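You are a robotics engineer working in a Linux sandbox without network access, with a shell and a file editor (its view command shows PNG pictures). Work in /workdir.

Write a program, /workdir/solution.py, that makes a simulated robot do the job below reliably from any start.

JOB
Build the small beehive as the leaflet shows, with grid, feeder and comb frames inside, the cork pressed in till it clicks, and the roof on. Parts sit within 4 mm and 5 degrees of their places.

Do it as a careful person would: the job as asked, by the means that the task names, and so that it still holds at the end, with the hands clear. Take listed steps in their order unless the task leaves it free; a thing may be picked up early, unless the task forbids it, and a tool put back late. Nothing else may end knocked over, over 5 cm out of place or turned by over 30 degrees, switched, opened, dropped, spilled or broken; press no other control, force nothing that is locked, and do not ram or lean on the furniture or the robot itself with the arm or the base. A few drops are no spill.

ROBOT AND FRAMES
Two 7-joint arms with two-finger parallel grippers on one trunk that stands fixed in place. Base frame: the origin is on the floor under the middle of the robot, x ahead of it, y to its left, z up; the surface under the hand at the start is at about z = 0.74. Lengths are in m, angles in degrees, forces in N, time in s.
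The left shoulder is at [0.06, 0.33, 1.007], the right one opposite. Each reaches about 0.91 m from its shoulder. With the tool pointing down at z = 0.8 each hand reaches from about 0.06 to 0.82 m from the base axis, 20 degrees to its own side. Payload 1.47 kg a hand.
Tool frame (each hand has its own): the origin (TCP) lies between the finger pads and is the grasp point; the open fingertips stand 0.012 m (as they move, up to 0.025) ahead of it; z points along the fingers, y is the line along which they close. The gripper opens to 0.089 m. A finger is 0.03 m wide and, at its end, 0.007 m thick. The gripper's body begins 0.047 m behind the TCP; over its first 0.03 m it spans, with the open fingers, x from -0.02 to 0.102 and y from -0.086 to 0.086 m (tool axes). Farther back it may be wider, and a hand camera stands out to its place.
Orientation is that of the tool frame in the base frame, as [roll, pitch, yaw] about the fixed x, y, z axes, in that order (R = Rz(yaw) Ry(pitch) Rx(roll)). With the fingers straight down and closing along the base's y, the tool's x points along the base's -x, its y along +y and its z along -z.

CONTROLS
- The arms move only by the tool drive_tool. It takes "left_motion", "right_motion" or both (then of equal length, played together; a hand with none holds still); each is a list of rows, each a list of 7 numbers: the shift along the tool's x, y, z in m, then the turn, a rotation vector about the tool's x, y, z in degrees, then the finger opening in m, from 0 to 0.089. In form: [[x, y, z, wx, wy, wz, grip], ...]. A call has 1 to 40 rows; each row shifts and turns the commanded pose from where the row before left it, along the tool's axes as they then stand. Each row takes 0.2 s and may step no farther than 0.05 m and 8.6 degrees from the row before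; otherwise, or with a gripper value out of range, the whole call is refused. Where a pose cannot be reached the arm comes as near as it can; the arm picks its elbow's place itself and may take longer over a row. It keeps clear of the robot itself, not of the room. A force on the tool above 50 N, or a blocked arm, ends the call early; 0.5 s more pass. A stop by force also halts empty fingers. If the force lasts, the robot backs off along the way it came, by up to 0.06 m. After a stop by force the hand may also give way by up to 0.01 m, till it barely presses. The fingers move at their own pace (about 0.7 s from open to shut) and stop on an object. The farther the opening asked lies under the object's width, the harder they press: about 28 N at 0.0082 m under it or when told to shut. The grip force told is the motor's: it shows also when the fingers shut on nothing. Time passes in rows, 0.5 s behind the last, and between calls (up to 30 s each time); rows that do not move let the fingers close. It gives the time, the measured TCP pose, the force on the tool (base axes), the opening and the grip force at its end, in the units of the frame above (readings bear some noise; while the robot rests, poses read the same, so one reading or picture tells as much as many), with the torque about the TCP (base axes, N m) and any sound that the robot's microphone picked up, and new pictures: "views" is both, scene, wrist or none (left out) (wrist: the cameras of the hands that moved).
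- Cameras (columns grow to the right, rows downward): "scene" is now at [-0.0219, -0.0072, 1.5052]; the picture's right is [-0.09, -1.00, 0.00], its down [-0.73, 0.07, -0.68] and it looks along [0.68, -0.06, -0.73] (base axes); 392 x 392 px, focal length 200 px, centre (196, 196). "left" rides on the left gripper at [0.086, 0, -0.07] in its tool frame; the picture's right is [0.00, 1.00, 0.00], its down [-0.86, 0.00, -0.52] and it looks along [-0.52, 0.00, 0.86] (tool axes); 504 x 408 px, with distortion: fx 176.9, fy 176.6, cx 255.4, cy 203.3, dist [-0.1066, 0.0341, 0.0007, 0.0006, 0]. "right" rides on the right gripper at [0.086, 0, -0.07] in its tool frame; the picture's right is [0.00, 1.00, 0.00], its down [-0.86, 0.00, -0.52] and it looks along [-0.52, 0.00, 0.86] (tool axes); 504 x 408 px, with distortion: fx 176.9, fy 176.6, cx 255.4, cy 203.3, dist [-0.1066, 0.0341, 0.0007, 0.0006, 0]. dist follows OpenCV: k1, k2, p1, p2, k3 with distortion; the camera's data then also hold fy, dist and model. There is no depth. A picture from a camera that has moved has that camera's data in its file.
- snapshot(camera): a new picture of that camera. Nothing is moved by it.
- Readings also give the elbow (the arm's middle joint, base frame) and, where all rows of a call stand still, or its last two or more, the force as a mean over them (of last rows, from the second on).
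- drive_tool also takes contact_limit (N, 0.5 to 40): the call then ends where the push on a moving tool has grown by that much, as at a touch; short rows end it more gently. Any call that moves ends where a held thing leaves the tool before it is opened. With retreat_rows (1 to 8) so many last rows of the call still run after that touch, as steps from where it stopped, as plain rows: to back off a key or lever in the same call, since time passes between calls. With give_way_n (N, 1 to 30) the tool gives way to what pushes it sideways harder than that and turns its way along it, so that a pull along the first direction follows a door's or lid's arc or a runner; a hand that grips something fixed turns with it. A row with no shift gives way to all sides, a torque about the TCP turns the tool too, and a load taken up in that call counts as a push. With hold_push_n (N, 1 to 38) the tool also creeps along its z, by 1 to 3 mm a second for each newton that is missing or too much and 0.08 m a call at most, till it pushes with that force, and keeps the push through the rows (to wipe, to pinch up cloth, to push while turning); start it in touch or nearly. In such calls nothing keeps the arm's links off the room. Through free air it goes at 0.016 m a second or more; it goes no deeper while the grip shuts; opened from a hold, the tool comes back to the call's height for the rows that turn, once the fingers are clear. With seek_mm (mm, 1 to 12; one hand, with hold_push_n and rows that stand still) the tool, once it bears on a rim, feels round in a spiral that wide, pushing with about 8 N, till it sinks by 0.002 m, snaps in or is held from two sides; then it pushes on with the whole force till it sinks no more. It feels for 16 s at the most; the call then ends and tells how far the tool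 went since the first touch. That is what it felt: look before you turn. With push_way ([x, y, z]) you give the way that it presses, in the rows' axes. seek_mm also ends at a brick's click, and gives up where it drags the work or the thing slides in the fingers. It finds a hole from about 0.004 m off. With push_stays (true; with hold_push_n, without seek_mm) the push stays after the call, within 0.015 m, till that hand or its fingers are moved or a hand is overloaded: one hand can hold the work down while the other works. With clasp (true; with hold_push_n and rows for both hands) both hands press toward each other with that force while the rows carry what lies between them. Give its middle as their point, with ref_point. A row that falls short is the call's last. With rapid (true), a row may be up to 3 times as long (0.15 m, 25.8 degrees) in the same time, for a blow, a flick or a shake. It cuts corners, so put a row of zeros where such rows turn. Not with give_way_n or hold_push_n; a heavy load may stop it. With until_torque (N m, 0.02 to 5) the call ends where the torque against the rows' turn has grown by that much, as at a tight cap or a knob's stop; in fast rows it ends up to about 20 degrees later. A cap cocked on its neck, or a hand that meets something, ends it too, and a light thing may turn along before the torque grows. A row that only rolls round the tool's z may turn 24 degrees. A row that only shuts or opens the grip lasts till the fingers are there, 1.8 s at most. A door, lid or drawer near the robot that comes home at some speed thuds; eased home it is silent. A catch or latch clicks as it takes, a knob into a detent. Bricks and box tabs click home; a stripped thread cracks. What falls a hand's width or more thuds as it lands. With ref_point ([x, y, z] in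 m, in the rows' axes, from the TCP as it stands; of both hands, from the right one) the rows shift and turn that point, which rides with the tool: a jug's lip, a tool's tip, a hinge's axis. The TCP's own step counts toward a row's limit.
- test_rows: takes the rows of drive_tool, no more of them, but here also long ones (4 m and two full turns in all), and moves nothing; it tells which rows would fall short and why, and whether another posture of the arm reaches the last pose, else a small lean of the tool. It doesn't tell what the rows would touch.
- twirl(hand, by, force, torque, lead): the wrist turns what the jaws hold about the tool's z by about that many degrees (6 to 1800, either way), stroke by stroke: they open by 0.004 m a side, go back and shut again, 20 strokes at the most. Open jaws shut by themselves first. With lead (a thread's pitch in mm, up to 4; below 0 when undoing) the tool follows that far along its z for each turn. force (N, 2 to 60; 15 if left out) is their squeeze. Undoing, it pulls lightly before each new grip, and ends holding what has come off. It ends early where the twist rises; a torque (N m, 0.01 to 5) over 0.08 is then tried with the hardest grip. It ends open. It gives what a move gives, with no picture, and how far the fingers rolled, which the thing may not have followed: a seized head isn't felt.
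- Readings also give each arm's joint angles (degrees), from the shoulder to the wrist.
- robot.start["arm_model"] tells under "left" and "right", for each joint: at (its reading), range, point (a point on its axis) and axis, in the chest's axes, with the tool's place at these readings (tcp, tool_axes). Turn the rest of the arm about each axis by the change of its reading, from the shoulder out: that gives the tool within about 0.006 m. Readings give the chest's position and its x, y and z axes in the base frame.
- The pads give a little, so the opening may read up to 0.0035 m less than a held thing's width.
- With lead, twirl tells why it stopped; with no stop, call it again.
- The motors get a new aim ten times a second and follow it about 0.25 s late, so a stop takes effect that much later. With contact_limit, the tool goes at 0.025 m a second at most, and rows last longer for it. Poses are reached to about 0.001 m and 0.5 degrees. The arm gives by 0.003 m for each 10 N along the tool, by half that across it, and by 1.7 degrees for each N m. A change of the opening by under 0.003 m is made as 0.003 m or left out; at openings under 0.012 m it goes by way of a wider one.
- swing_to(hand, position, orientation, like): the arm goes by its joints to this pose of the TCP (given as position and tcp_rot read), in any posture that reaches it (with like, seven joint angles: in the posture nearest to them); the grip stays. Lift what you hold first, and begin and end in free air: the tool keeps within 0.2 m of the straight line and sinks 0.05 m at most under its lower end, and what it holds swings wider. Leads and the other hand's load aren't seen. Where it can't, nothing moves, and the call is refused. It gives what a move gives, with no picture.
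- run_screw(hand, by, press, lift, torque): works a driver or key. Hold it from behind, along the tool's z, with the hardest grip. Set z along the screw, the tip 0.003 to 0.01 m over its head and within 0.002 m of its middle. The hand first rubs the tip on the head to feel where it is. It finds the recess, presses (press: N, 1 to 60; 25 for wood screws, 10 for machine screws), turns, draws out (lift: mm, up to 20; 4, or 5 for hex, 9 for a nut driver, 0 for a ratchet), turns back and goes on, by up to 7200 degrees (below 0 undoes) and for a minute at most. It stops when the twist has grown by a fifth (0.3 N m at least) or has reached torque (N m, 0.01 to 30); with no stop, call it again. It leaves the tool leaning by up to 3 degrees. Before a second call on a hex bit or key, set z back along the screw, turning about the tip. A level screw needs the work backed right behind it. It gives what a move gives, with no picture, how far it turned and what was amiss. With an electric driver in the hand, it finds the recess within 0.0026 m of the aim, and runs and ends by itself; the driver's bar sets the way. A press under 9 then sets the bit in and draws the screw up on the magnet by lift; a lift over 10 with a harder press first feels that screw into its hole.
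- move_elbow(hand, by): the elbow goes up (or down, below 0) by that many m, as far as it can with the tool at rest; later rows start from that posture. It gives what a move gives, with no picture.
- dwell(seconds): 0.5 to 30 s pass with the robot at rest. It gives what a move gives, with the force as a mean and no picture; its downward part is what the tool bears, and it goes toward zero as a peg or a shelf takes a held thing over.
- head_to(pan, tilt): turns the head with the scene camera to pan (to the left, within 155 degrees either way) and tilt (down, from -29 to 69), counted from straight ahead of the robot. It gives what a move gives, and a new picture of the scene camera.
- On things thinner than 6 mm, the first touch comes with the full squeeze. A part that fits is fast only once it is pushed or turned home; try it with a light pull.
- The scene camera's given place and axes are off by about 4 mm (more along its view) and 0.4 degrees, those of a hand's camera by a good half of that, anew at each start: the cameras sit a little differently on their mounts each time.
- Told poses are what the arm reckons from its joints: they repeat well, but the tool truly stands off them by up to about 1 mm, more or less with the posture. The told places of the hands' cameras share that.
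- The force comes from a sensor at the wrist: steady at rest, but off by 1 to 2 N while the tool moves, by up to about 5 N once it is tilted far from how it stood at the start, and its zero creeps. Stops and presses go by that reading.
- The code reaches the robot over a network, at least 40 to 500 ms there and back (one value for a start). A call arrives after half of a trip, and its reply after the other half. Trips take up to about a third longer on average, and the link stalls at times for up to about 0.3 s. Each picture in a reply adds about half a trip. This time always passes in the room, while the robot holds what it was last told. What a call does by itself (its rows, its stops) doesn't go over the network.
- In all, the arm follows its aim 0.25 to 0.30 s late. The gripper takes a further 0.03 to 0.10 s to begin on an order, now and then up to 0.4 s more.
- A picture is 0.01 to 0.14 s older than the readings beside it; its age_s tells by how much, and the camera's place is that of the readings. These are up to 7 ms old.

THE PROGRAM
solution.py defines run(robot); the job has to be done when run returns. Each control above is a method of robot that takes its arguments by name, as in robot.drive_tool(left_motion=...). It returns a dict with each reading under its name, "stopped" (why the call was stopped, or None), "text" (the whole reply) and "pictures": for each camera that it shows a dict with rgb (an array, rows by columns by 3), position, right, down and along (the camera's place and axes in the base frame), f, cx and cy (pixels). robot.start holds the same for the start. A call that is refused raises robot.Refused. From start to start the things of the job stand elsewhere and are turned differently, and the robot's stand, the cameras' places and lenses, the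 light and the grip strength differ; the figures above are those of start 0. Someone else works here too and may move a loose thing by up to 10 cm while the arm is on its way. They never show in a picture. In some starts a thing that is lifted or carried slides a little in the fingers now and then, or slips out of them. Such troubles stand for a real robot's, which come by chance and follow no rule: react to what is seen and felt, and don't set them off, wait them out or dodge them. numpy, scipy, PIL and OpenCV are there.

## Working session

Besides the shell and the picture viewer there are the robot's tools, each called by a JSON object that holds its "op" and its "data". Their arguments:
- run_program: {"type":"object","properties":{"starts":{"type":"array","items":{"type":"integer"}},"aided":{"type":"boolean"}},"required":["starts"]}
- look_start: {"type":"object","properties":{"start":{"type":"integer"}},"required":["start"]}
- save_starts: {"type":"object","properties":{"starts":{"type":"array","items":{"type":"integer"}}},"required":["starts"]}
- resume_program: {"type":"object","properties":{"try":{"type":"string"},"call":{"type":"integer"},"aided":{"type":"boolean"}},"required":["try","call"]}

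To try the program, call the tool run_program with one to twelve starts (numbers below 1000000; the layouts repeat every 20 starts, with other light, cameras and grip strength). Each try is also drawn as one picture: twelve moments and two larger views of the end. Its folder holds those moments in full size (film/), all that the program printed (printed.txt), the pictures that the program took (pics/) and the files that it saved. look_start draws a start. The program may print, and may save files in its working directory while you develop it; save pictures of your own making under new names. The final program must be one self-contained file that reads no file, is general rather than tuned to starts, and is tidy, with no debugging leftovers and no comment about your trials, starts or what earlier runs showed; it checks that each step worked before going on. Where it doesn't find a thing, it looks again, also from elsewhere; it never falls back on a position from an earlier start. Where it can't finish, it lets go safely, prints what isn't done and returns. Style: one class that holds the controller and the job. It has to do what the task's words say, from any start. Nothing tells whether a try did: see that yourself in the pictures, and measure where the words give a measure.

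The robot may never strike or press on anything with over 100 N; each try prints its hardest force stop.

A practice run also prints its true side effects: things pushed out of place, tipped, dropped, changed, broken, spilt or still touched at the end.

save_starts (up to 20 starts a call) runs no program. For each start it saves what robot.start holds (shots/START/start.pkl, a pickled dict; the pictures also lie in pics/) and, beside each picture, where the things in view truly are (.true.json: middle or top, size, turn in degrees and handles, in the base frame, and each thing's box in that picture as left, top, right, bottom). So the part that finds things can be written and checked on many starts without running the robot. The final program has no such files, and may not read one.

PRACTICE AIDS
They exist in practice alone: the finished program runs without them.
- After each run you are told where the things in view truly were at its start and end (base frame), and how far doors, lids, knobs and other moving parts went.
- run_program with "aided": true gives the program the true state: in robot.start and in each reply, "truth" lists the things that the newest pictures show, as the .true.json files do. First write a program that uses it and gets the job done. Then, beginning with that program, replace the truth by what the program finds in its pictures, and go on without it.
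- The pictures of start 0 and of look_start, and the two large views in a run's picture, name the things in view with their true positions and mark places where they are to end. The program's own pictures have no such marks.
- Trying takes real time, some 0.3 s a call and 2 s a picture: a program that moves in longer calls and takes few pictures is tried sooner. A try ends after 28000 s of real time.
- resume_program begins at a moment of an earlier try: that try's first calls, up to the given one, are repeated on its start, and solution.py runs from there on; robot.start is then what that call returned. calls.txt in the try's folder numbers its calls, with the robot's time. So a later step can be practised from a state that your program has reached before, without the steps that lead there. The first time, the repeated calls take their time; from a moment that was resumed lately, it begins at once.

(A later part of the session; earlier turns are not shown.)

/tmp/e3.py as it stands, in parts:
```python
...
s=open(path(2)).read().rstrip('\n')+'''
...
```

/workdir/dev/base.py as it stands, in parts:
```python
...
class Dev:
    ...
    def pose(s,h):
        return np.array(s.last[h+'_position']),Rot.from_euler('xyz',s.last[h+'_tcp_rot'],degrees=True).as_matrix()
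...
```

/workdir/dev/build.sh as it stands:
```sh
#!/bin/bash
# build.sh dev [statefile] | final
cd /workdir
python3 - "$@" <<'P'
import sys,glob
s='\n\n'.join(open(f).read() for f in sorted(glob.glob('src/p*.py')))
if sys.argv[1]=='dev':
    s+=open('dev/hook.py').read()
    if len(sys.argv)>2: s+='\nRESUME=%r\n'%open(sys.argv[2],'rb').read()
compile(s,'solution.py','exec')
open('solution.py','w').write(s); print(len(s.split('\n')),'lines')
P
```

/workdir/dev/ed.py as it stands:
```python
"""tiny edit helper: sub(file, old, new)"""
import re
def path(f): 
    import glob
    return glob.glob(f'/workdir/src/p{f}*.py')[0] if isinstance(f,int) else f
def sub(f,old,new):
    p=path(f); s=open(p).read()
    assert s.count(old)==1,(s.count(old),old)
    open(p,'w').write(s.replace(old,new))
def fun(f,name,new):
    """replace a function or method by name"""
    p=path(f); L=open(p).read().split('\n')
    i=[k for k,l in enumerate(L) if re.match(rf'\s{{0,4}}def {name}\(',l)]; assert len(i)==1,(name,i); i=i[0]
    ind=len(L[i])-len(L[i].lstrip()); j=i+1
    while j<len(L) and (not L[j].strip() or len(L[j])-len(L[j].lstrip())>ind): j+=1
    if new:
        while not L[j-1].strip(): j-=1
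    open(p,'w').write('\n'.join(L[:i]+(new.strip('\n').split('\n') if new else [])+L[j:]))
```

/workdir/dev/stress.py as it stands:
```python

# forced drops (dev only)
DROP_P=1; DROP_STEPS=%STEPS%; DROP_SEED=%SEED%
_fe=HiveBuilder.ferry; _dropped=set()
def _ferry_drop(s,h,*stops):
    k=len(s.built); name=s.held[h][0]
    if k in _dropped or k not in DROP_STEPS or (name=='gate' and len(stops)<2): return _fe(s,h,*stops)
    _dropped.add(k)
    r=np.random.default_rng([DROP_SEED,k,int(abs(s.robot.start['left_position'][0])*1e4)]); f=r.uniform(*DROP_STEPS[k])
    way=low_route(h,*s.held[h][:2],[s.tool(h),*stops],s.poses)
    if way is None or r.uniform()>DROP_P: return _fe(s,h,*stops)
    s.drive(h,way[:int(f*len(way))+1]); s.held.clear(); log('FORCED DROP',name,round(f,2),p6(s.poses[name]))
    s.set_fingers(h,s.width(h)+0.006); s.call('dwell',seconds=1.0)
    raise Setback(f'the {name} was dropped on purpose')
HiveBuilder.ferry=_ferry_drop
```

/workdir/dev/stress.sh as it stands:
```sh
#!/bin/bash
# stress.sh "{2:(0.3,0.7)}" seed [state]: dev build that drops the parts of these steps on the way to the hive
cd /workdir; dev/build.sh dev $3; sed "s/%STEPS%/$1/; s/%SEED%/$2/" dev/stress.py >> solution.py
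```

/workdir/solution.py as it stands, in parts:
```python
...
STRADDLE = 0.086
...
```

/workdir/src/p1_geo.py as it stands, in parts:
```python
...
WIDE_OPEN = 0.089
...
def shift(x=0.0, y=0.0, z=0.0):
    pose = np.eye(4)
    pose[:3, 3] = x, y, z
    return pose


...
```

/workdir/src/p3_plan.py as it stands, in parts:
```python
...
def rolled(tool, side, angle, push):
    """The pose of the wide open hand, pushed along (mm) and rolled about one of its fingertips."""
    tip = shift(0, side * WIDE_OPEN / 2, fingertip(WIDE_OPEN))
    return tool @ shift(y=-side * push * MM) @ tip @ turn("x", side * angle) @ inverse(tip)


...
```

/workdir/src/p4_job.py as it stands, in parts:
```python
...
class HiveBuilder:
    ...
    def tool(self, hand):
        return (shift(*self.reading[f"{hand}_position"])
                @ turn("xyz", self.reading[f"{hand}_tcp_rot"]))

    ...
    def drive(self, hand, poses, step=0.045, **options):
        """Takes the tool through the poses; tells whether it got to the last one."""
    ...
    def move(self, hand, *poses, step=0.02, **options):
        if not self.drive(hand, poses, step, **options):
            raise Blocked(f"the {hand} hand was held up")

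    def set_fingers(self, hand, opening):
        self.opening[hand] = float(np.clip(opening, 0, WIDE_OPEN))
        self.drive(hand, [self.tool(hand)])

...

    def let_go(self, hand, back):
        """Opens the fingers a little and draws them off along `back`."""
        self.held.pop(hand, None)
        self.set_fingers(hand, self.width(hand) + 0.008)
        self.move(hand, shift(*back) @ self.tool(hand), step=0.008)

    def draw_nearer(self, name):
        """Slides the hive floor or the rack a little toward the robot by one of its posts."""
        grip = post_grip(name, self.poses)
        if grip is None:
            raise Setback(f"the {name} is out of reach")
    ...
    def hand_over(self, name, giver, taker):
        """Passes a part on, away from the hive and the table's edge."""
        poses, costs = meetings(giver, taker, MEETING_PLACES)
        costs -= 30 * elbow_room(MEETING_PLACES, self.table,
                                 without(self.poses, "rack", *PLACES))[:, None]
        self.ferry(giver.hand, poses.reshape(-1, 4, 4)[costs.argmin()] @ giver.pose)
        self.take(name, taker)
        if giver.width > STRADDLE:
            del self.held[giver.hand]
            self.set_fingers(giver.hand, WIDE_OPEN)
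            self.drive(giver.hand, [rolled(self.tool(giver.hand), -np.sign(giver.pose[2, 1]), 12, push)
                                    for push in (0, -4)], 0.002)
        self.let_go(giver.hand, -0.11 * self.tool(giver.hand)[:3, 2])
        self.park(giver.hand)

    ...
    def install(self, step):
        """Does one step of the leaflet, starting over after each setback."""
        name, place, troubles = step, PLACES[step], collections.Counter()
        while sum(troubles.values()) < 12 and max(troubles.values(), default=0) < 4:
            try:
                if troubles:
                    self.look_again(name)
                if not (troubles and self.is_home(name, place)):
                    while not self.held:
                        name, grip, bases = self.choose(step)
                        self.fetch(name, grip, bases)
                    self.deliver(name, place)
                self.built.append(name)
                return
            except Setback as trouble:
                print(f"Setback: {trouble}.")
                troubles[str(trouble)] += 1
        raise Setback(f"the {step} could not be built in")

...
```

```bash
cd /workdir/dev; python3 - <<'E'
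from ed import *
fun(4,'let_go','''
    def let_go(self, hand, back):
        """Opens the fingers a little, or rolls them off a wide plate, and draws them along `back`."""
        _, in_hand, width = self.held.pop(hand)
        self.set_fingers(hand, self.width(hand) + 0.008)
        if width > STRADDLE:
            self.drive(hand, [rolled(self.tool(hand), -np.sign(in_hand[1, 2]), 12, push)
                              for push in (0, -4)], 0.002)
        self.move(hand, shift(*back) @ self.tool(hand), step=0.008)
''')
sub(4,'''        if giver.width > STRADDLE:
            del self.held[giver.hand]
            self.set_fingers(giver.hand, WIDE_OPEN)
            self.drive(giver.hand, [rolled(self.tool(giver.hand), -np.sign(giver.pose[2, 1]), 12, push)
                                    for push in (0, -4)], 0.002)
''','')
sub(4,"sum(troubles.values()) < 12 and max(troubles.values(), default=0) < 4","sum(troubles.values()) < 18 and max(troubles.values(), default=0) < 6")
sub('stress.py',"or (name=='gate' and len(stops)<2)","or (name=='gate' and len(stops)<2) or s.held[h][2]>STRADDLE")
E
cd ..; dev/build.sh dev runs/033_start4/state613.pkl
```

```text
1958 lines
```

{"op": "resume_program", "data": {"try": "033_start4", "call": 613, "aided": true}}

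```text
start 4: the program ran to its end; ended at 1428 s after 81 calls; force stops 0; side effects: none; picture: runs/034_start4/film.png
truly, at the start (base frame, m): hive floor middle [0.586, -0.088, 0.807], turned -4.0 degrees; yellow hive wall middle [0.682, 0.172, 0.8], turned -88.0 degrees; blue hive wall middle [0.745, 0.175, 0.8], turned -88.0 degrees; white hive wall middle [0.609, 0.284, 0.8], turned -88.0 degrees; white hive wall middle [0.614, 0.136, 0.8], turned -88.0 degrees; red queen grid middle [0.543, 0.281, 0.799], turned -88.0 degrees; comb frame middle [0.548, 0.134, 0.796], turned -88.0 degrees; comb frame middle [0.477, 0.279, 0.796], turned -88.0 degrees; comb frame middle [0.482, 0.131, 0.796], turned -88.0 degrees; bee feeder middle [0.394, -0.187, 0.782], turned 161.0 degrees; inner cover middle [0.446, -0.393, 0.753], turned -86.0 degrees; hive roof middle [0.698, -0.439, 0.775], turned 175.0 degrees; cork middle [0.74, -0.17, 0.752], turned 167.0 degrees; panel board middle [0.612, 0.21, 0.771], turned -88.0 degrees
truly, at the end (base frame, m): hive floor middle [0.586, -0.088, 0.807], turned -4.0 degrees; yellow hive wall middle [0.582, -0.136, 0.8], turned -4.0 degrees; white hive wall middle [0.486, -0.066, 0.8], turned -94.0 degrees; green entrance gate middle [0.541, -0.149, 0.788], turned -4.0 degrees; hive roof middle [0.587, -0.073, 0.87], turned -4.0 degrees
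The hive is built.
```

```bash
cd /workdir; grep -E "find.*roof|plan|took|INPLACE|SETBACK|END" runs/034_start4/log.txt | cut -c1-150; cp -r src dev/src_bak8; dev/stress.sh "{k:(0.0,0.95) for k in range(13)}" 3; echo "DROP_P=0.25" >> solution.py
```

```text
[31 1306s]  find m1 roof True (608.9 -379.2 774.2 -179.5 -0.4 0.5) 0.77
[31 1306s]  plan roof 5.7 right w6 lean0 (2.2 -82.0 5.6 0.0 -15.0 0.0) left w20 lean0 (5.2 -0.0 79.3 -178.5 0.0 23.5)
[40 1351s]  took roof w 0.0061 force 27.7
[42 1355s]  plan roof 5.5 right w6 lean0 (2.2 -82.0 5.6 0.0 -15.0 0.0) left w20 lean0 (5.2 0.0 79.3 -0.0 -165.0 -0.0)
[55 1380s]  took roof w 0.0201 force 28.1
[60 1389s]  plan roof 0.3 left w20 lean0 (5.2 0.0 79.3 -0.0 -165.0 -0.0)
[78 1421s] INPLACE roof True (-0.0 -0.0 -0.6 0.1 -0.3 0.2) truth [ 0.1 -0.   0.5] yaw 0 tilt 0
[81 1428s] END ['yellow wall', 'blue wall', 'white wall 1', 'white wall 2', 'grid', 'feeder', 'frame 2', 'frame 1', 'frame 3', 'gate', 'cover', 'cork'
1956 lines
```

{"op": "run_program", "data": {"starts": [11,12,14,16], "aided": true}}

```text
start 11: the program ran to its end; ended at 1168 s after 467 calls; force stops 0; side effects: none; picture: runs/035_start11/film.png
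truly, at the start (base frame, m): hive floor middle [0.647, -0.112, 0.807], turned 84.0 degrees; yellow hive wall middle [0.632, 0.176, 0.8], turned -84.0 degrees; blue hive wall middle [0.695, 0.183, 0.8], turned -84.0 degrees; white hive wall middle [0.551, 0.282, 0.8], turned -84.0 degrees; white hive wall middle [0.567, 0.134, 0.8], turned -84.0 degrees; red queen grid middle [0.485, 0.275, 0.799], turned -84.0 degrees; comb frame middle [0.501, 0.127, 0.796], turned -84.0 degrees; comb frame middle [0.419, 0.267, 0.796], turned -84.0 degrees; comb frame middle [0.435, 0.12, 0.796], turned -84.0 degrees; green entrance gate middle [0.729, 0.061, 0.754], turned -69.0 degrees; bee feeder middle [0.473, -0.071, 0.782], turned 13.0 degrees; inner cover middle [0.439, -0.434, 0.753], turned -90.0 degrees; hive roof middle [0.735, -0.462, 0.775], turned 22.0 degrees; cork middle [0.499, -0.177, 0.752], turned 110.0 degrees; panel board middle [0.559, 0.208, 0.771], turned -84.0 degrees
truly, at the end (base frame, m): hive floor middle [0.647, -0.112, 0.807], turned 84.0 degrees; yellow hive wall middle [0.695, -0.115, 0.8], turned 84.0 degrees; blue hive wall middle [0.572, -0.103, 0.8], turned 84.0 degrees; white hive wall middle [0.772, 0.047, 0.756], turned 13.0 degrees; white hive wall middle [0.567, 0.134, 0.8], turned -84.0 degrees; red queen grid middle [0.485, 0.275, 0.799], turned -84.0 degrees; comb frame middle [0.501, 0.127, 0.796], turned -84.0 degrees; comb frame middle [0.419, 0.267, 0.796], turned -84.0 degrees; comb frame middle [0.435, 0.12, 0.796], turned -84.0 degrees; green entrance gate middle [0.727, 0.062, 0.749], turned -83.0 degrees; bee feeder middle [0.473, -0.071, 0.782], turned 13.0 degrees; inner cover middle [0.439, -0.434, 0.753], turned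 -90.0 degrees; hive roof middle [0.735, -0.462, 0.775], turned 22.0 degrees; cork middle [0.499, -0.177, 0.752], turned 110.0 degrees
Setback: the white wall 2 was dropped on purpose.
Setback: the hive or the white wall 2 is not to be seen.
Setback: the hive or the white wall 2 is not to be seen.
Setback: the hive or the white wall 2 is not to be seen.
Setback: the hive or the white wall 2 is not to be seen.
Setback: the hive or the white wall 2 is not to be seen.
Setback: the hive or the white wall 2 is not to be seen.
Stopped: the white wall 1 could not be built in. Not done: white wall 1, white wall 2, grid, feeder, frame 1, frame 2, frame 3, gate, cover, cork, roof.

start 12: the program ran to its end; ended at 3812 s after 1728 calls; force stops 0; side effects: none; picture: runs/035_start12/film.png
truly, at the start (base frame, m): hive floor middle [0.639, -0.125, 0.807], turned 162.0 degrees; yellow hive wall middle [0.653, 0.219, 0.8], turned -80.0 degrees; blue hive wall middle [0.716, 0.23, 0.8], turned -80.0 degrees; white hive wall middle [0.565, 0.318, 0.8], turned -80.0 degrees; white hive wall middle [0.592, 0.173, 0.8], turned -80.0 degrees; red queen grid middle [0.5, 0.306, 0.799], turned -80.0 degrees; comb frame middle [0.527, 0.161, 0.796], turned -80.0 degrees; comb frame middle [0.435, 0.294, 0.796], turned -80.0 degrees; comb frame middle [0.462, 0.149, 0.796], turned -80.0 degrees; green entrance gate middle [0.653, 0.436, 0.745], turned 74.0 degrees; bee feeder middle [0.444, -0.027, 0.782], turned 16.0 degrees; inner cover middle [0.446, -0.424, 0.753], turned -87.0 degrees; hive roof middle [0.681, -0.462, 0.775], turned 171.0 degrees; cork middle [0.431, -0.181, 0.752], turned 28.0 degrees; panel board middle [0.578, 0.246, 0.771],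 turned -80.0 degrees
truly, at the end (base frame, m): hive floor middle [0.629, -0.157, 0.807], turned 158.0 degrees; yellow hive wall middle [0.645, -0.111, 0.8], turned 158.0 degrees; blue hive wall middle [0.6, -0.231, 0.8], turned -22.0 degrees; white hive wall middle [0.529, -0.132, 0.8], turned -112.0 degrees; white hive wall middle [0.718, -0.207, 0.8], turned -112.0 degrees; red queen grid middle [0.59, -0.157, 0.799], turned -112.0 degrees; comb frame middle [0.621, -0.66, 0.781], turned -111.0 degrees; comb frame middle [0.722, 0.056, 0.801], turned -91.0 degrees; comb frame middle [0.516, -0.6, 0.801], turned -84.0 degrees; green entrance gate middle [0.653, 0.436, 0.745], turned 74.0 degrees; bee feeder middle [0.56, -0.144, 0.797], turned -22.0 degrees; inner cover middle [0.446, -0.424, 0.753], turned -87.0 degrees; hive roof middle [0.681, -0.462, 0.775], turned 171.0 degrees; cork middle [0.431, -0.181, 0.752], turned 28.0 degrees
Setback: the blue wall was dropped on purpose.
Setback: the left hand was held up.
Setback: the fingers have met something on their way to the blue wall.
Setback: the left hand was held up.
Setback: the frame 2 does not go in.
Setback: the frame 2 does not go in.
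Setback: the frame 2 has to be picked up anew.
Setback: the frame 1 does not go in.
Setback: the frame 1 has to be picked up anew.
Setback: the frame 1 does not go in.
Setback: the frame 1 does not go in.
Setback: the frame 1 has to be picked up anew.
Setback: the frame 3 does not go in.
Setback: the frame 3 has to be picked up anew.
Setback: the frame 3 does not go in.
Setback: the frame 3 has not stayed in its place.
Setback: the frame 3 has to be picked up anew.
Setback: the frame 1 does not go in.
Setback: the frame 1 has to be picked up anew.
Setback: the frame 1 does not go in.
Setback: the frame 1 does not go in.
Stopped: the frame 1 could not be built in. Not done: frame 1, frame 2, frame 3, gate, cover, cork, roof.

start 14: the program ran to its end; ended at 1784 s after 774 calls; force stops 0; side effects: none; picture: runs/035_start14/film.png
truly, at the start (base frame, m): hive floor middle [0.643, -0.125, 0.807], turned -97.0 degrees; yellow hive wall middle [0.634, 0.16, 0.8], turned -90.0 degrees; blue hive wall middle [0.698, 0.16, 0.8], turned -90.0 degrees; white hive wall middle [0.565, 0.274, 0.8], turned -90.0 degrees; white hive wall middle [0.565, 0.126, 0.8], turned -90.0 degrees; red queen grid middle [0.499, 0.274, 0.799], turned -90.0 degrees; comb frame middle [0.499, 0.126, 0.796], turned -90.0 degrees; comb frame middle [0.433, 0.274, 0.796], turned -90.0 degrees; comb frame middle [0.433, 0.126, 0.796], turned -90.0 degrees; green entrance gate middle [0.526, 0.4, 0.745], turned 7.0 degrees; bee feeder middle [0.407, -0.188, 0.782], turned 67.0 degrees; inner cover middle [0.457, -0.389, 0.753], turned -102.0 degrees; hive roof middle [0.656, -0.402, 0.775], turned -91.0 degrees; cork middle [0.497, -0.09, 0.752], turned -148.0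 degrees; panel board middle [0.565, 0.2, 0.771], turned -90.0 degrees
truly, at the end (base frame, m): hive floor middle [0.642, -0.125, 0.807], turned -97.0 degrees; yellow hive wall middle [0.594, -0.12, 0.8], turned -97.0 degrees; white hive wall middle [0.67, -0.026, 0.8], turned 173.0 degrees; white hive wall middle [0.644, -0.228, 0.8], turned 173.0 degrees; green entrance gate middle [0.583, -0.078, 0.788], turned -97.0 degrees; hive roof middle [0.658, -0.128, 0.87], turned -97.0 degrees
Setback: the blue wall was dropped on purpose.
Setback: the blue wall has left the fingers.
Setback: the feeder is not where it was.
Setback: the frame 2 was dropped on purpose.
Setback: the frame 2 was dropped on purpose.
Setback: the cover was dropped on purpose.
The hive is built.

start 16: the program ran to its end; ended at 1353 s after 657 calls; force stops 0; side effects: none; picture: runs/035_start16/film.png
truly, at the start (base frame, m): hive floor middle [0.52, -0.063, 0.807], turned 73.0 degrees; yellow hive wall middle [0.544, 0.204, 0.8], turned -89.0 degrees; blue hive wall middle [0.607, 0.204, 0.8], turned -89.0 degrees; white hive wall middle [0.474, 0.317, 0.8], turned -89.0 degrees; white hive wall middle [0.475, 0.169, 0.8], turned -89.0 degrees; red queen grid middle [0.408, 0.317, 0.799], turned -89.0 degrees; comb frame middle [0.409, 0.169, 0.796], turned -89.0 degrees; comb frame middle [0.342, 0.316, 0.796], turned -89.0 degrees; comb frame middle [0.343, 0.168, 0.796], turned -89.0 degrees; green entrance gate middle [0.403, 0.434, 0.745], turned 173.0 degrees; bee feeder middle [0.322, -0.126, 0.782], turned -110.0 degrees; inner cover middle [0.35, -0.404, 0.753], turned -96.0 degrees; hive roof middle [0.545, -0.382, 0.775], turned -98.0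 degrees; cork middle [0.333, -0.25, 0.752], turned 132.0 degrees; panel board middle [0.474, 0.243, 0.771], turned -89.0 degrees; leaflet middle [0.808, -0.144, 0.873], turned -84.0 degrees
truly, at the end (base frame, m): hive floor middle [0.52, -0.065, 0.807], turned 72.0 degrees; blue hive wall middle [0.449, -0.043, 0.8], turned 72.0 degrees; white hive wall middle [0.474, -0.157, 0.8], turned 163.0 degrees; hive roof middle [0.505, -0.06, 0.87], turned -108.0 degrees
Setback: the frame 3 does not go in.
Setback: the gate was dropped on purpose.
The hive is built.
```

```bash
cd /workdir; ls; ls dev dev/src; ls runs | tail -20; wc -l dev/src/*
```

```text
dev
pics
runs
shots
solution.py
src
start0
view
dev:
acc.py
b1.py
b2.py
ba.py
ba2.py
ba3.py
base.py
big.py
build.sh
c1.py
c2.py
c3.py
cases.txt
ck.py
ck2.py
ck3.py
col1.py
col2.py
col3.py
cols.pkl
cols2.pkl
cols3.pkl
cr.py
dims.py
e1.py
e2.py
e3.py
e4.py
e5.py
e6.py
e7.py
e8.py
ed.py
exp.sh
fs.py
hook.py
lay.py
lg.sh
m1.py
m2.pkl
m2.py
m2v.py
m3.pkl
m3.py
m4.py
m5.py
mc.py
mv.py
q1.py
q10.py
q2.py
q3.py
q4.py
q5.py
q5b.py
q6.py
q7.py
q8.py
q9.py
sb.py
slips.py
sm.sh
src_bak1
src_bak2
src_bak3
src_bak4
src_bak5
src_bak6
src_bak7
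src_bak8
st.py
stress.py
stress.sh
sv.py
t1.py
t10.py
t2.py
t3.py
t4.py
t5.py
t6.py
t7.py
t8.py
t9.py
tr.py
vis.py
w1.py
w2.py
w3.py
w4.py
w5.py
w6.py
x1.py
x2.py
y1.py
y2.py
ylib.py
z1.py
z2.py
zf.py
zg.py
zm.py
zp.py
zz.py
025_start8
025_start9
026_start8
027_start8
028_start8
029_start9
030_start3
031_start3
032_start3
033_start0
033_start10
033_start2
033_start4
033_start5
033_start7
034_start4
035_start11
035_start12
035_start14
035_start16ls: cannot access 'dev/src': No such file or directory
wc: 'dev/src/*': No such file or directory
```

```bash
cd /workdir; wc -l src/*; cat src/p1_geo.py
```

```text
  324 src/p1_geo.py
  474 src/p2_vision.py
  461 src/p3_plan.py
  600 src/p4_job.py
 1859 total
"""Builds the small beehive in the order of its leaflet.

Every thing is a set of boxes and cylinders.  Things are found by colour and outline, then
measured by fitting their edges to the pictures of the hand cameras, which are calibrated on the
way.  Grips are planned against that model, with a hand-over where one hand cannot do the move.
Poses are 4 x 4 matrices in metres; the tables of shapes are in millimetres.
"""
import collections
import contextlib
import functools
import itertools

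import cv2
import numpy as np
from scipy.spatial import ConvexHull
from scipy.spatial.distance import cdist
from scipy.spatial.transform import Rotation

MM = 0.001
TABLE = 0.74
HANDS = ("left", "right")
OTHER = {"left": "right", "right": "left"}
SIDE = {"left": 1, "right": -1}
WIDE_OPEN = 0.089


# ---------------------------------------------------------------------------------------- poses

def shift(x=0.0, y=0.0, z=0.0):
    pose = np.eye(4)
    pose[:3, 3] = x, y, z
    return pose


def turn(axis, degrees):
    pose = np.eye(4)
    pose[:3, :3] = Rotation.from_euler(axis, degrees, degrees=True).as_matrix()
    return pose


def spot(x, y, z, yaw=0):
    """A level pose given in millimetres and degrees."""
    return shift(x * MM, y * MM, z * MM) @ turn("z", yaw)


def nudge(step):
    """The pose for a shift (m) and a rotation vector (rad)."""
    pose = shift(*step[:3])
    pose[:3, :3] = cv2.Rodrigues(np.array(step[3:], float))[0]
    return pose


inverse = np.linalg.inv


def apply(pose, points):
    return points @ pose[:3, :3].T + pose[:3, 3]


def length(vectors):
    return np.linalg.norm(vectors, axis=-1)


def unit(vectors):
    return vectors / (length(vectors)[..., None] + 1e-12)


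def dot(first, second):
    return (first * second).sum(-1, keepdims=True)


def distance(first, second):
    return length(first[:3, 3] - second[:3, 3])


def angle_between(first, second):
    return np.degrees(Rotation.from_matrix(first[:3, :3].T @ second[:3, :3]).magnitude())


def pointing_down(x, y, z, yaw=0):
    """A tool pose with the fingers down; at yaw 0 the camera is on the robot's side."""
    return shift(x, y, z) @ turn("z", yaw) @ turn("y", 180)


def between(start, end, step):
    """Poses along the straight way to `end`, at most `step` and 6 degrees apart."""
    way = end[:3, 3] - start[:3, 3]
    rotation = Rotation.from_matrix(start[:3, :3].T @ end[:3, :3]).as_rotvec()
    count = int(max(length(way) / step, np.degrees(length(rotation)) / 6)) + 1
    return [shift(*way * share) @ start @ nudge([0, 0, 0, *rotation * share])
            for share in np.arange(1, count + 1) / count]


# --------------------------------------------------------------------------------------- shapes

def box(material, *limits):
    return material, np.sort(np.reshape(limits, (3, 2))) * MM, False


def cylinder(material, x, radius, low, high):
    return material, np.array([[x - radius, x + radius], [-radius, radius], [low, high]]) * MM, True


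def long_wall(material, inward, feet):
    teeth = ((-94.8, -77.7), (-58.7, -41.7), (-22.7, -5.7), (13.3, 94.8))
    return ([box(material, -94.8, 94.8, -4, 4, 12, 80.5)]
            + [box(material, *foot, -4, 4, 0, 12) for foot in feet]
            + [box(material, *tooth, -4, 4, 80.5, 90) for tooth in teeth]
            + [box("pine", x, x + 4, 4 * inward, 9 * inward, 16, 88) for x in (28.5, 39.5)])


SHAPES = {
    "hive": [box("pine", -115, 115, -75, 75, 3, 14.2), box("yellow", -80, 0, -105, -75, 3, 14)]
    + [box("pine", a * x0, a * x1, b * y0, b * y1, 14.2, 135) for a in (1, -1) for b in (1, -1)
       for x0, x1, y0, y1 in ((96.3, 115, 56.2, 75), (89.2, 96.3, 66.7, 75), (89.2, 97.5, 49.2, 57.4),
                              (106.8, 115, 49.2, 56.2))],
    "rack": [box("walnut", -149.5, 149.5, -164.5, 164.5, 0, 15),
             box("walnut", -114, -106, 86, 94, 15, 63)]
    + [box("walnut", x - half, x + half, y + s * slot, y + s * (slot + 5.3), 15, 26) for s in (1, -1)
       for x, y, half, slot in ((40, 70, 83, 4.9), (40, 135, 83, 4.9), (74, 0, 55, 4.9),
                                (-74, 0, 55, 4.9), (-74, -66, 55, 3.9), (74, -66, 50, 5.4),
                                (74, -132, 50, 5.4), (-74, -132, 50, 5.4), (-110, 110, 23, 2.7))],
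    "leaflet": [box("white", -210, 210, -3, 0, 3, 304)],
    "yellow wall": long_wall("yellow", 1, [(-94.8, -55), (-25, 94.8)])
    + [box("metal", -40 + s * x, -40 + s * 27.7, *y, 14, 39.5) for s in (1, -1)
       for x, y in ((23.8, (-9, -4)), (17.6, (-11, -9)))],
    "blue wall": long_wall("blue", -1, [(-94.8, 94.8)]),
    "white wall": [box("white", -55, 55, -4, 4, 0.5, 89.5)],
    "grid": [box("red", -57, 57, -3, 3, 0, 89)],
    "frame": [box("lath", -66, 66, -8, 8, 72, 82), box("comb", -50, 50, -3, 3, 8, 72),
              box("lath", -50, 50, -4.2, 4.2, 0, 8)]
    + [box("lath", s * 50, s * 56.2, -4.2, 4.2, 0, 72) for s in (1, -1)],
    "feeder": [box("white", -24.3, 24.3, -4, 4, 46, 83.8), box("white", -23, 23, -44, 44, 0, 3)]
    + [box("white", *limits, low, high) for s in (1, -1)
       for x, y, low, high in ((24.8, 45.4, 0.5, 12), (25.18, 45.78, 12, 24), (25.56, 46.16, 24, 36),
                               (25.94, 46.54, 36, 48), (26.32, 46.92, 48, 59.6))
       for limits in (((x - 2) * s, x * s, 2 - y, y - 2), (2 - x, x - 2, (y - 2) * s, y * s))],
    "gate": [box("green", -22, 22, -1.5, 1.5, 0, 66), box("green", -9, 9, -22, -1.5, 48, 66)],
    "cover": [cylinder("walnut", 0, 11, 6, 24), box("ply", -106, 106, -48, 48, 0, 6),
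              cylinder("table", 67.5, 10.4, 6, 6.1)]
    + [box("ply", -88, 88, s * 48, s * 66, 0, 6) for s in (1, -1)],
    "cork": [cylinder("cork", 0, 13.6, 6, 24), cylinder("cork", 0, 9, 0, 6)],
    "roof": [box("walnut", -55, 55, -9, 9, 48, 69),
             box("roofing", -124.6, 124.6, -84.7, 84.7, 40, 48)]
    + [box("roofing", *limits, 0, 40) for s in (1, -1)
       for limits in ((-124.6, 124.6, s * 81, s * 84.7), (s * 121, s * 124.6, -81, 81))],
}

# Where the panels stand on the rack, and where each part belongs on the hive floor, step by step.
SLOTS = {"yellow wall": (40, 70), "blue wall": (40, 135), "white wall 1": (74, 0),
         "white wall 2": (-74, 0), "grid": (-74, -66), "frame 1": (74, -66),
         "frame 2": (74, -132), "frame 3": (-74, -132)}
PLACES = {"yellow wall": spot(0, -62, 15), "blue wall": spot(0, 62, 15),
          "white wall 1": spot(102, 0, 15, 90), "white wall 2": spot(-102, 0, 15, 90),
          "grid": spot(36, 0, 15, 90), "feeder": spot(68.5, 0, 15),
          "frame 1": spot(4, 0, 23, 90), "frame 2": spot(-32, 0, 23, 90),
          "frame 3": spot(-68, 0, 23, 90), "gate": spot(-40, -68.5, 15),
          "cover": spot(0, 0, 105), "cork": spot(67.5, 0, 105), "roof": spot(0, 0, 95)}


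def kind(name):
    return name.rstrip(" 123")


# The full rack is found by the upper parts of its coloured panels.
SHAPES["panels"] = [(material, np.array([limits[0] + x * MM, limits[1] + y * MM, [0.06, 0.102]]),
                     False)
                    for name, (x, y) in SLOTS.items()
                    for material, limits, _ in SHAPES[kind(name)][:1]
                    if material in ("blue", "yellow", "red")]


def without(poses, *names):
    return {name: pose for name, pose in poses.items() if name not in names}


def contains(boxes, points):
    """For each point and each box, whether the point lies inside."""
    return ((points[:, None] > boxes[..., 0]) & (points[:, None] < boxes[..., 1])).all(2)


def corners(boxes):
    return boxes[:, np.arange(3), list(itertools.product((0, 1), repeat=3))]


def solid_edges(limits, is_round):
    """Rows of point, direction and the two outward normals along the edges of one solid."""
    axes, rows = np.eye(3), []
    if is_round:
        radius = np.ptp(limits[0]) / 2
        for angle, end in itertools.product(np.radians(np.arange(0, 360, 9)), (0, 1)):
            out = np.array([np.cos(angle), np.sin(angle), 0])
            point = np.append(limits[:2].mean(1), limits[2, end]) + radius * out
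            around = np.cross(axes[2], out)
            rows.append([point, around, out, axes[2] * (2 * end - 1)])
            if np.ptp(limits[2]) > radius:
                rows.append([point + axes[2] * (1 - 2 * end) * np.ptp(limits[2]) / 3, axes[2],
                             out + around / 5, out - around / 5])
        return np.array(rows)
    for a, end_b, end_c in itertools.product(range(3), (0, 1), (0, 1)):
        b, c = (a + 1) % 3, (a + 2) % 3
        count = int(np.clip(np.ptp(limits[a]) / (2.5 * MM), 1, 32))
        for along in np.linspace(*limits[a], count + 2)[1:-1]:
            point = along * axes[a] + limits[b, end_b] * axes[b] + limits[c, end_c] * axes[c]
            rows.append([point, axes[a], axes[b] * (2 * end_b - 1), axes[c] * (2 * end_c - 1)])
    return np.array(rows)


def skin(boxes, count=256):
    """Points spread evenly over the outer faces: their places, normals, boxes and area each."""
    sizes = np.ptp(boxes, axis=2)
    areas = np.repeat(sizes.prod(1)[:, None] / sizes, 2).cumsum()
    draws = np.arange(1, count + 1)[:, None] * np.array([0.8567, 0.7339, 0.6287, 0.5386]) % 1
    owner, axis, end = np.unravel_index(np.searchsorted(areas, draws[:, 0] * areas[-1]),
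                                        boxes.shape)
    points = boxes[owner, :, 0] + draws[:, 1:] * sizes[owner]
    points[np.arange(count), axis] = boxes[owner, axis, end]
    normals = np.eye(3)[axis] * (2 * end - 1)[:, None]
    outer = ~contains(boxes, points + 0.05 * MM * normals).any(1)
    return points[outer], normals[outer], owner[outer], areas[-1] / count


@functools.lru_cache(None)
def model(name):
    """A thing's boxes, skin and sharp outer edges, in its own frame."""
    materials, boxes, rounds = (np.array(column) for column in zip(*SHAPES[kind(name)]))
    cores = boxes.copy()
    cores[rounds, :2] = boxes[rounds, :2] * 0.7 + boxes[rounds, :2].mean(2, keepdims=True) * 0.3
    edges = []
    for material, limits, is_round in zip(materials, boxes, rounds):
        rows = solid_edges(limits, is_round)
        points, first, second = rows[:, 0], rows[:, 2] * 0.4 * MM, rows[:, 3] * 0.4 * MM
        alike = cores[materials == material]
        edges.append(rows[~(contains(alike, points + first - second).any(1)
                            | contains(alike, points - first + second).any(1)
                            | contains(cores, points + first + second).any(1))])
    points = corners(boxes).reshape(-1, 3)
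    return {"materials": materials, "boxes": boxes, "rounds": rounds, "cores": cores,
            "edges": np.vstack(edges), "edge materials": materials.repeat([*map(len, edges)]),
            "skin": skin((boxes + cores) / 2), "corners": points,
            "middle": (points.min(0) + points.max(0)) / 2, "size": np.ptp(points, axis=0)}


def middle(name, pose):
    return apply(pose, model(name)["middle"])


def fingertip(opening):
    """How far the fingertips stand ahead of the TCP; they swing on links of 55 mm."""
    return np.sqrt(0.055 ** 2 - (opening / 2 - 0.009) ** 2) - 0.030


def pads(tool, opening):
    """A frame between the finger pads, with its z the way a part would slide under its weight."""
    slope = np.degrees(np.arctan2(-tool[2, 0], -tool[2, 2]))
    return tool @ shift(z=fingertip(opening) - 0.01) @ turn("y", slope)


def hand_boxes(opening):
    """Fingers, links, body, wrist and, last, the camera with its strut, in the tool frame."""
    pad, tip = opening / 2 / MM, fingertip(opening) / MM
    limits = [(-x, x, s * (pad + inner), s * (pad + outer), tip - back, tip - front)
              for x, inner, outer, front, back in ((15, 0, 7, 0, 9), (15, 0, 13, 9, 42),
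                                                   (13, 2, 28, 42, 60), (13, 2, 50, 54, 95))
              for s in (1, -1)]
    limits += [(-23, 23, -53, 53, -60, -47), (-30, 30, -53, 53, -95, -60),
               (-38, 38, -53, 53, -175, -95), (-55, -30, -16, 16, -117, -77),
               (-45, 45, -45, 45, -290, -175), (30, 80, -6, 6, -122, -85),
               (70, 108, -14, 14, -95, -60)]
    return np.sort(np.reshape(limits, (-1, 3, 2))) * MM


def gap(poses, boxes, other_pose, other_boxes):
    """For each pose of a body, how far it stays from another one (separating axes)."""
    poses = inverse(other_pose) @ np.reshape(poses, (-1, 4, 4))
    gaps = []
    for chunk in np.array_split(poses, len(poses) // 200 + 1):
        own = chunk[:, :3, :3].transpose(0, 2, 1)
        fixed = np.broadcast_to(np.eye(3), own.shape)
        crossed = np.cross(own[:, :, None], fixed[:, None]).reshape(-1, 9, 3) + 1e-9
        axes = np.concatenate([own, fixed, unit(crossed)], axis=1)
        local = axes @ chunk[:, :3, :3]
        first = local @ boxes.mean(2).T + axes @ chunk[:, :3, 3:]
        second = axes @ other_boxes.mean(2).T
        first_half = np.abs(local) @ np.ptp(boxes, axis=2).T / 2
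        second_half = np.abs(axes) @ np.ptp(other_boxes, axis=2).T / 2
        apart = (np.abs(first[..., None] - second[:, :, None])
                 - first_half[..., None] - second_half[:, :, None])
        gaps.append(apart.max(1).min((1, 2)))
    return np.concatenate(gaps)


def bounds(boxes):
    return np.stack([boxes[..., 0].min(0), boxes[..., 1].max(0)], axis=1)[None]


def clearance(poses, boxes, bodies):
    """For each pose of a body, its gap to the nearest of the (pose, boxes) in `bodies`."""
    poses = np.reshape(poses, (-1, 4, 4))
    least = np.ones(len(poses))
    for pose, others in bodies:
        gaps = gap(poses, bounds(boxes), pose, bounds(others))
        near = gaps < 0.06
        gaps[near] = gap(poses[near], boxes, pose, others)
        least = np.minimum(least, gaps)
    return least


def hidden(eye, points, bodies):
    """Which of the points have one of the bodies between them and the eye."""
    blocked = np.zeros(len(points), bool)
    for pose, boxes in bodies:
        origin = apply(inverse(pose), eye)
        rays = (points - eye) @ pose[:3, :3] + 1e-12
        hits = np.flatnonzero(~blocked)
        for limits in (bounds(boxes), boxes):
            cuts = (limits - origin[:, None]) / rays[hits, None, :, None]
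            enter = np.minimum(cuts[..., 0], cuts[..., 1]).max(2)
            leave = np.maximum(cuts[..., 0], cuts[..., 1]).min(2)
            hits = hits[((enter < leave) & (enter < 1) & (leave > 0)).any(1)]
        blocked[hits] = True
    return blocked
```

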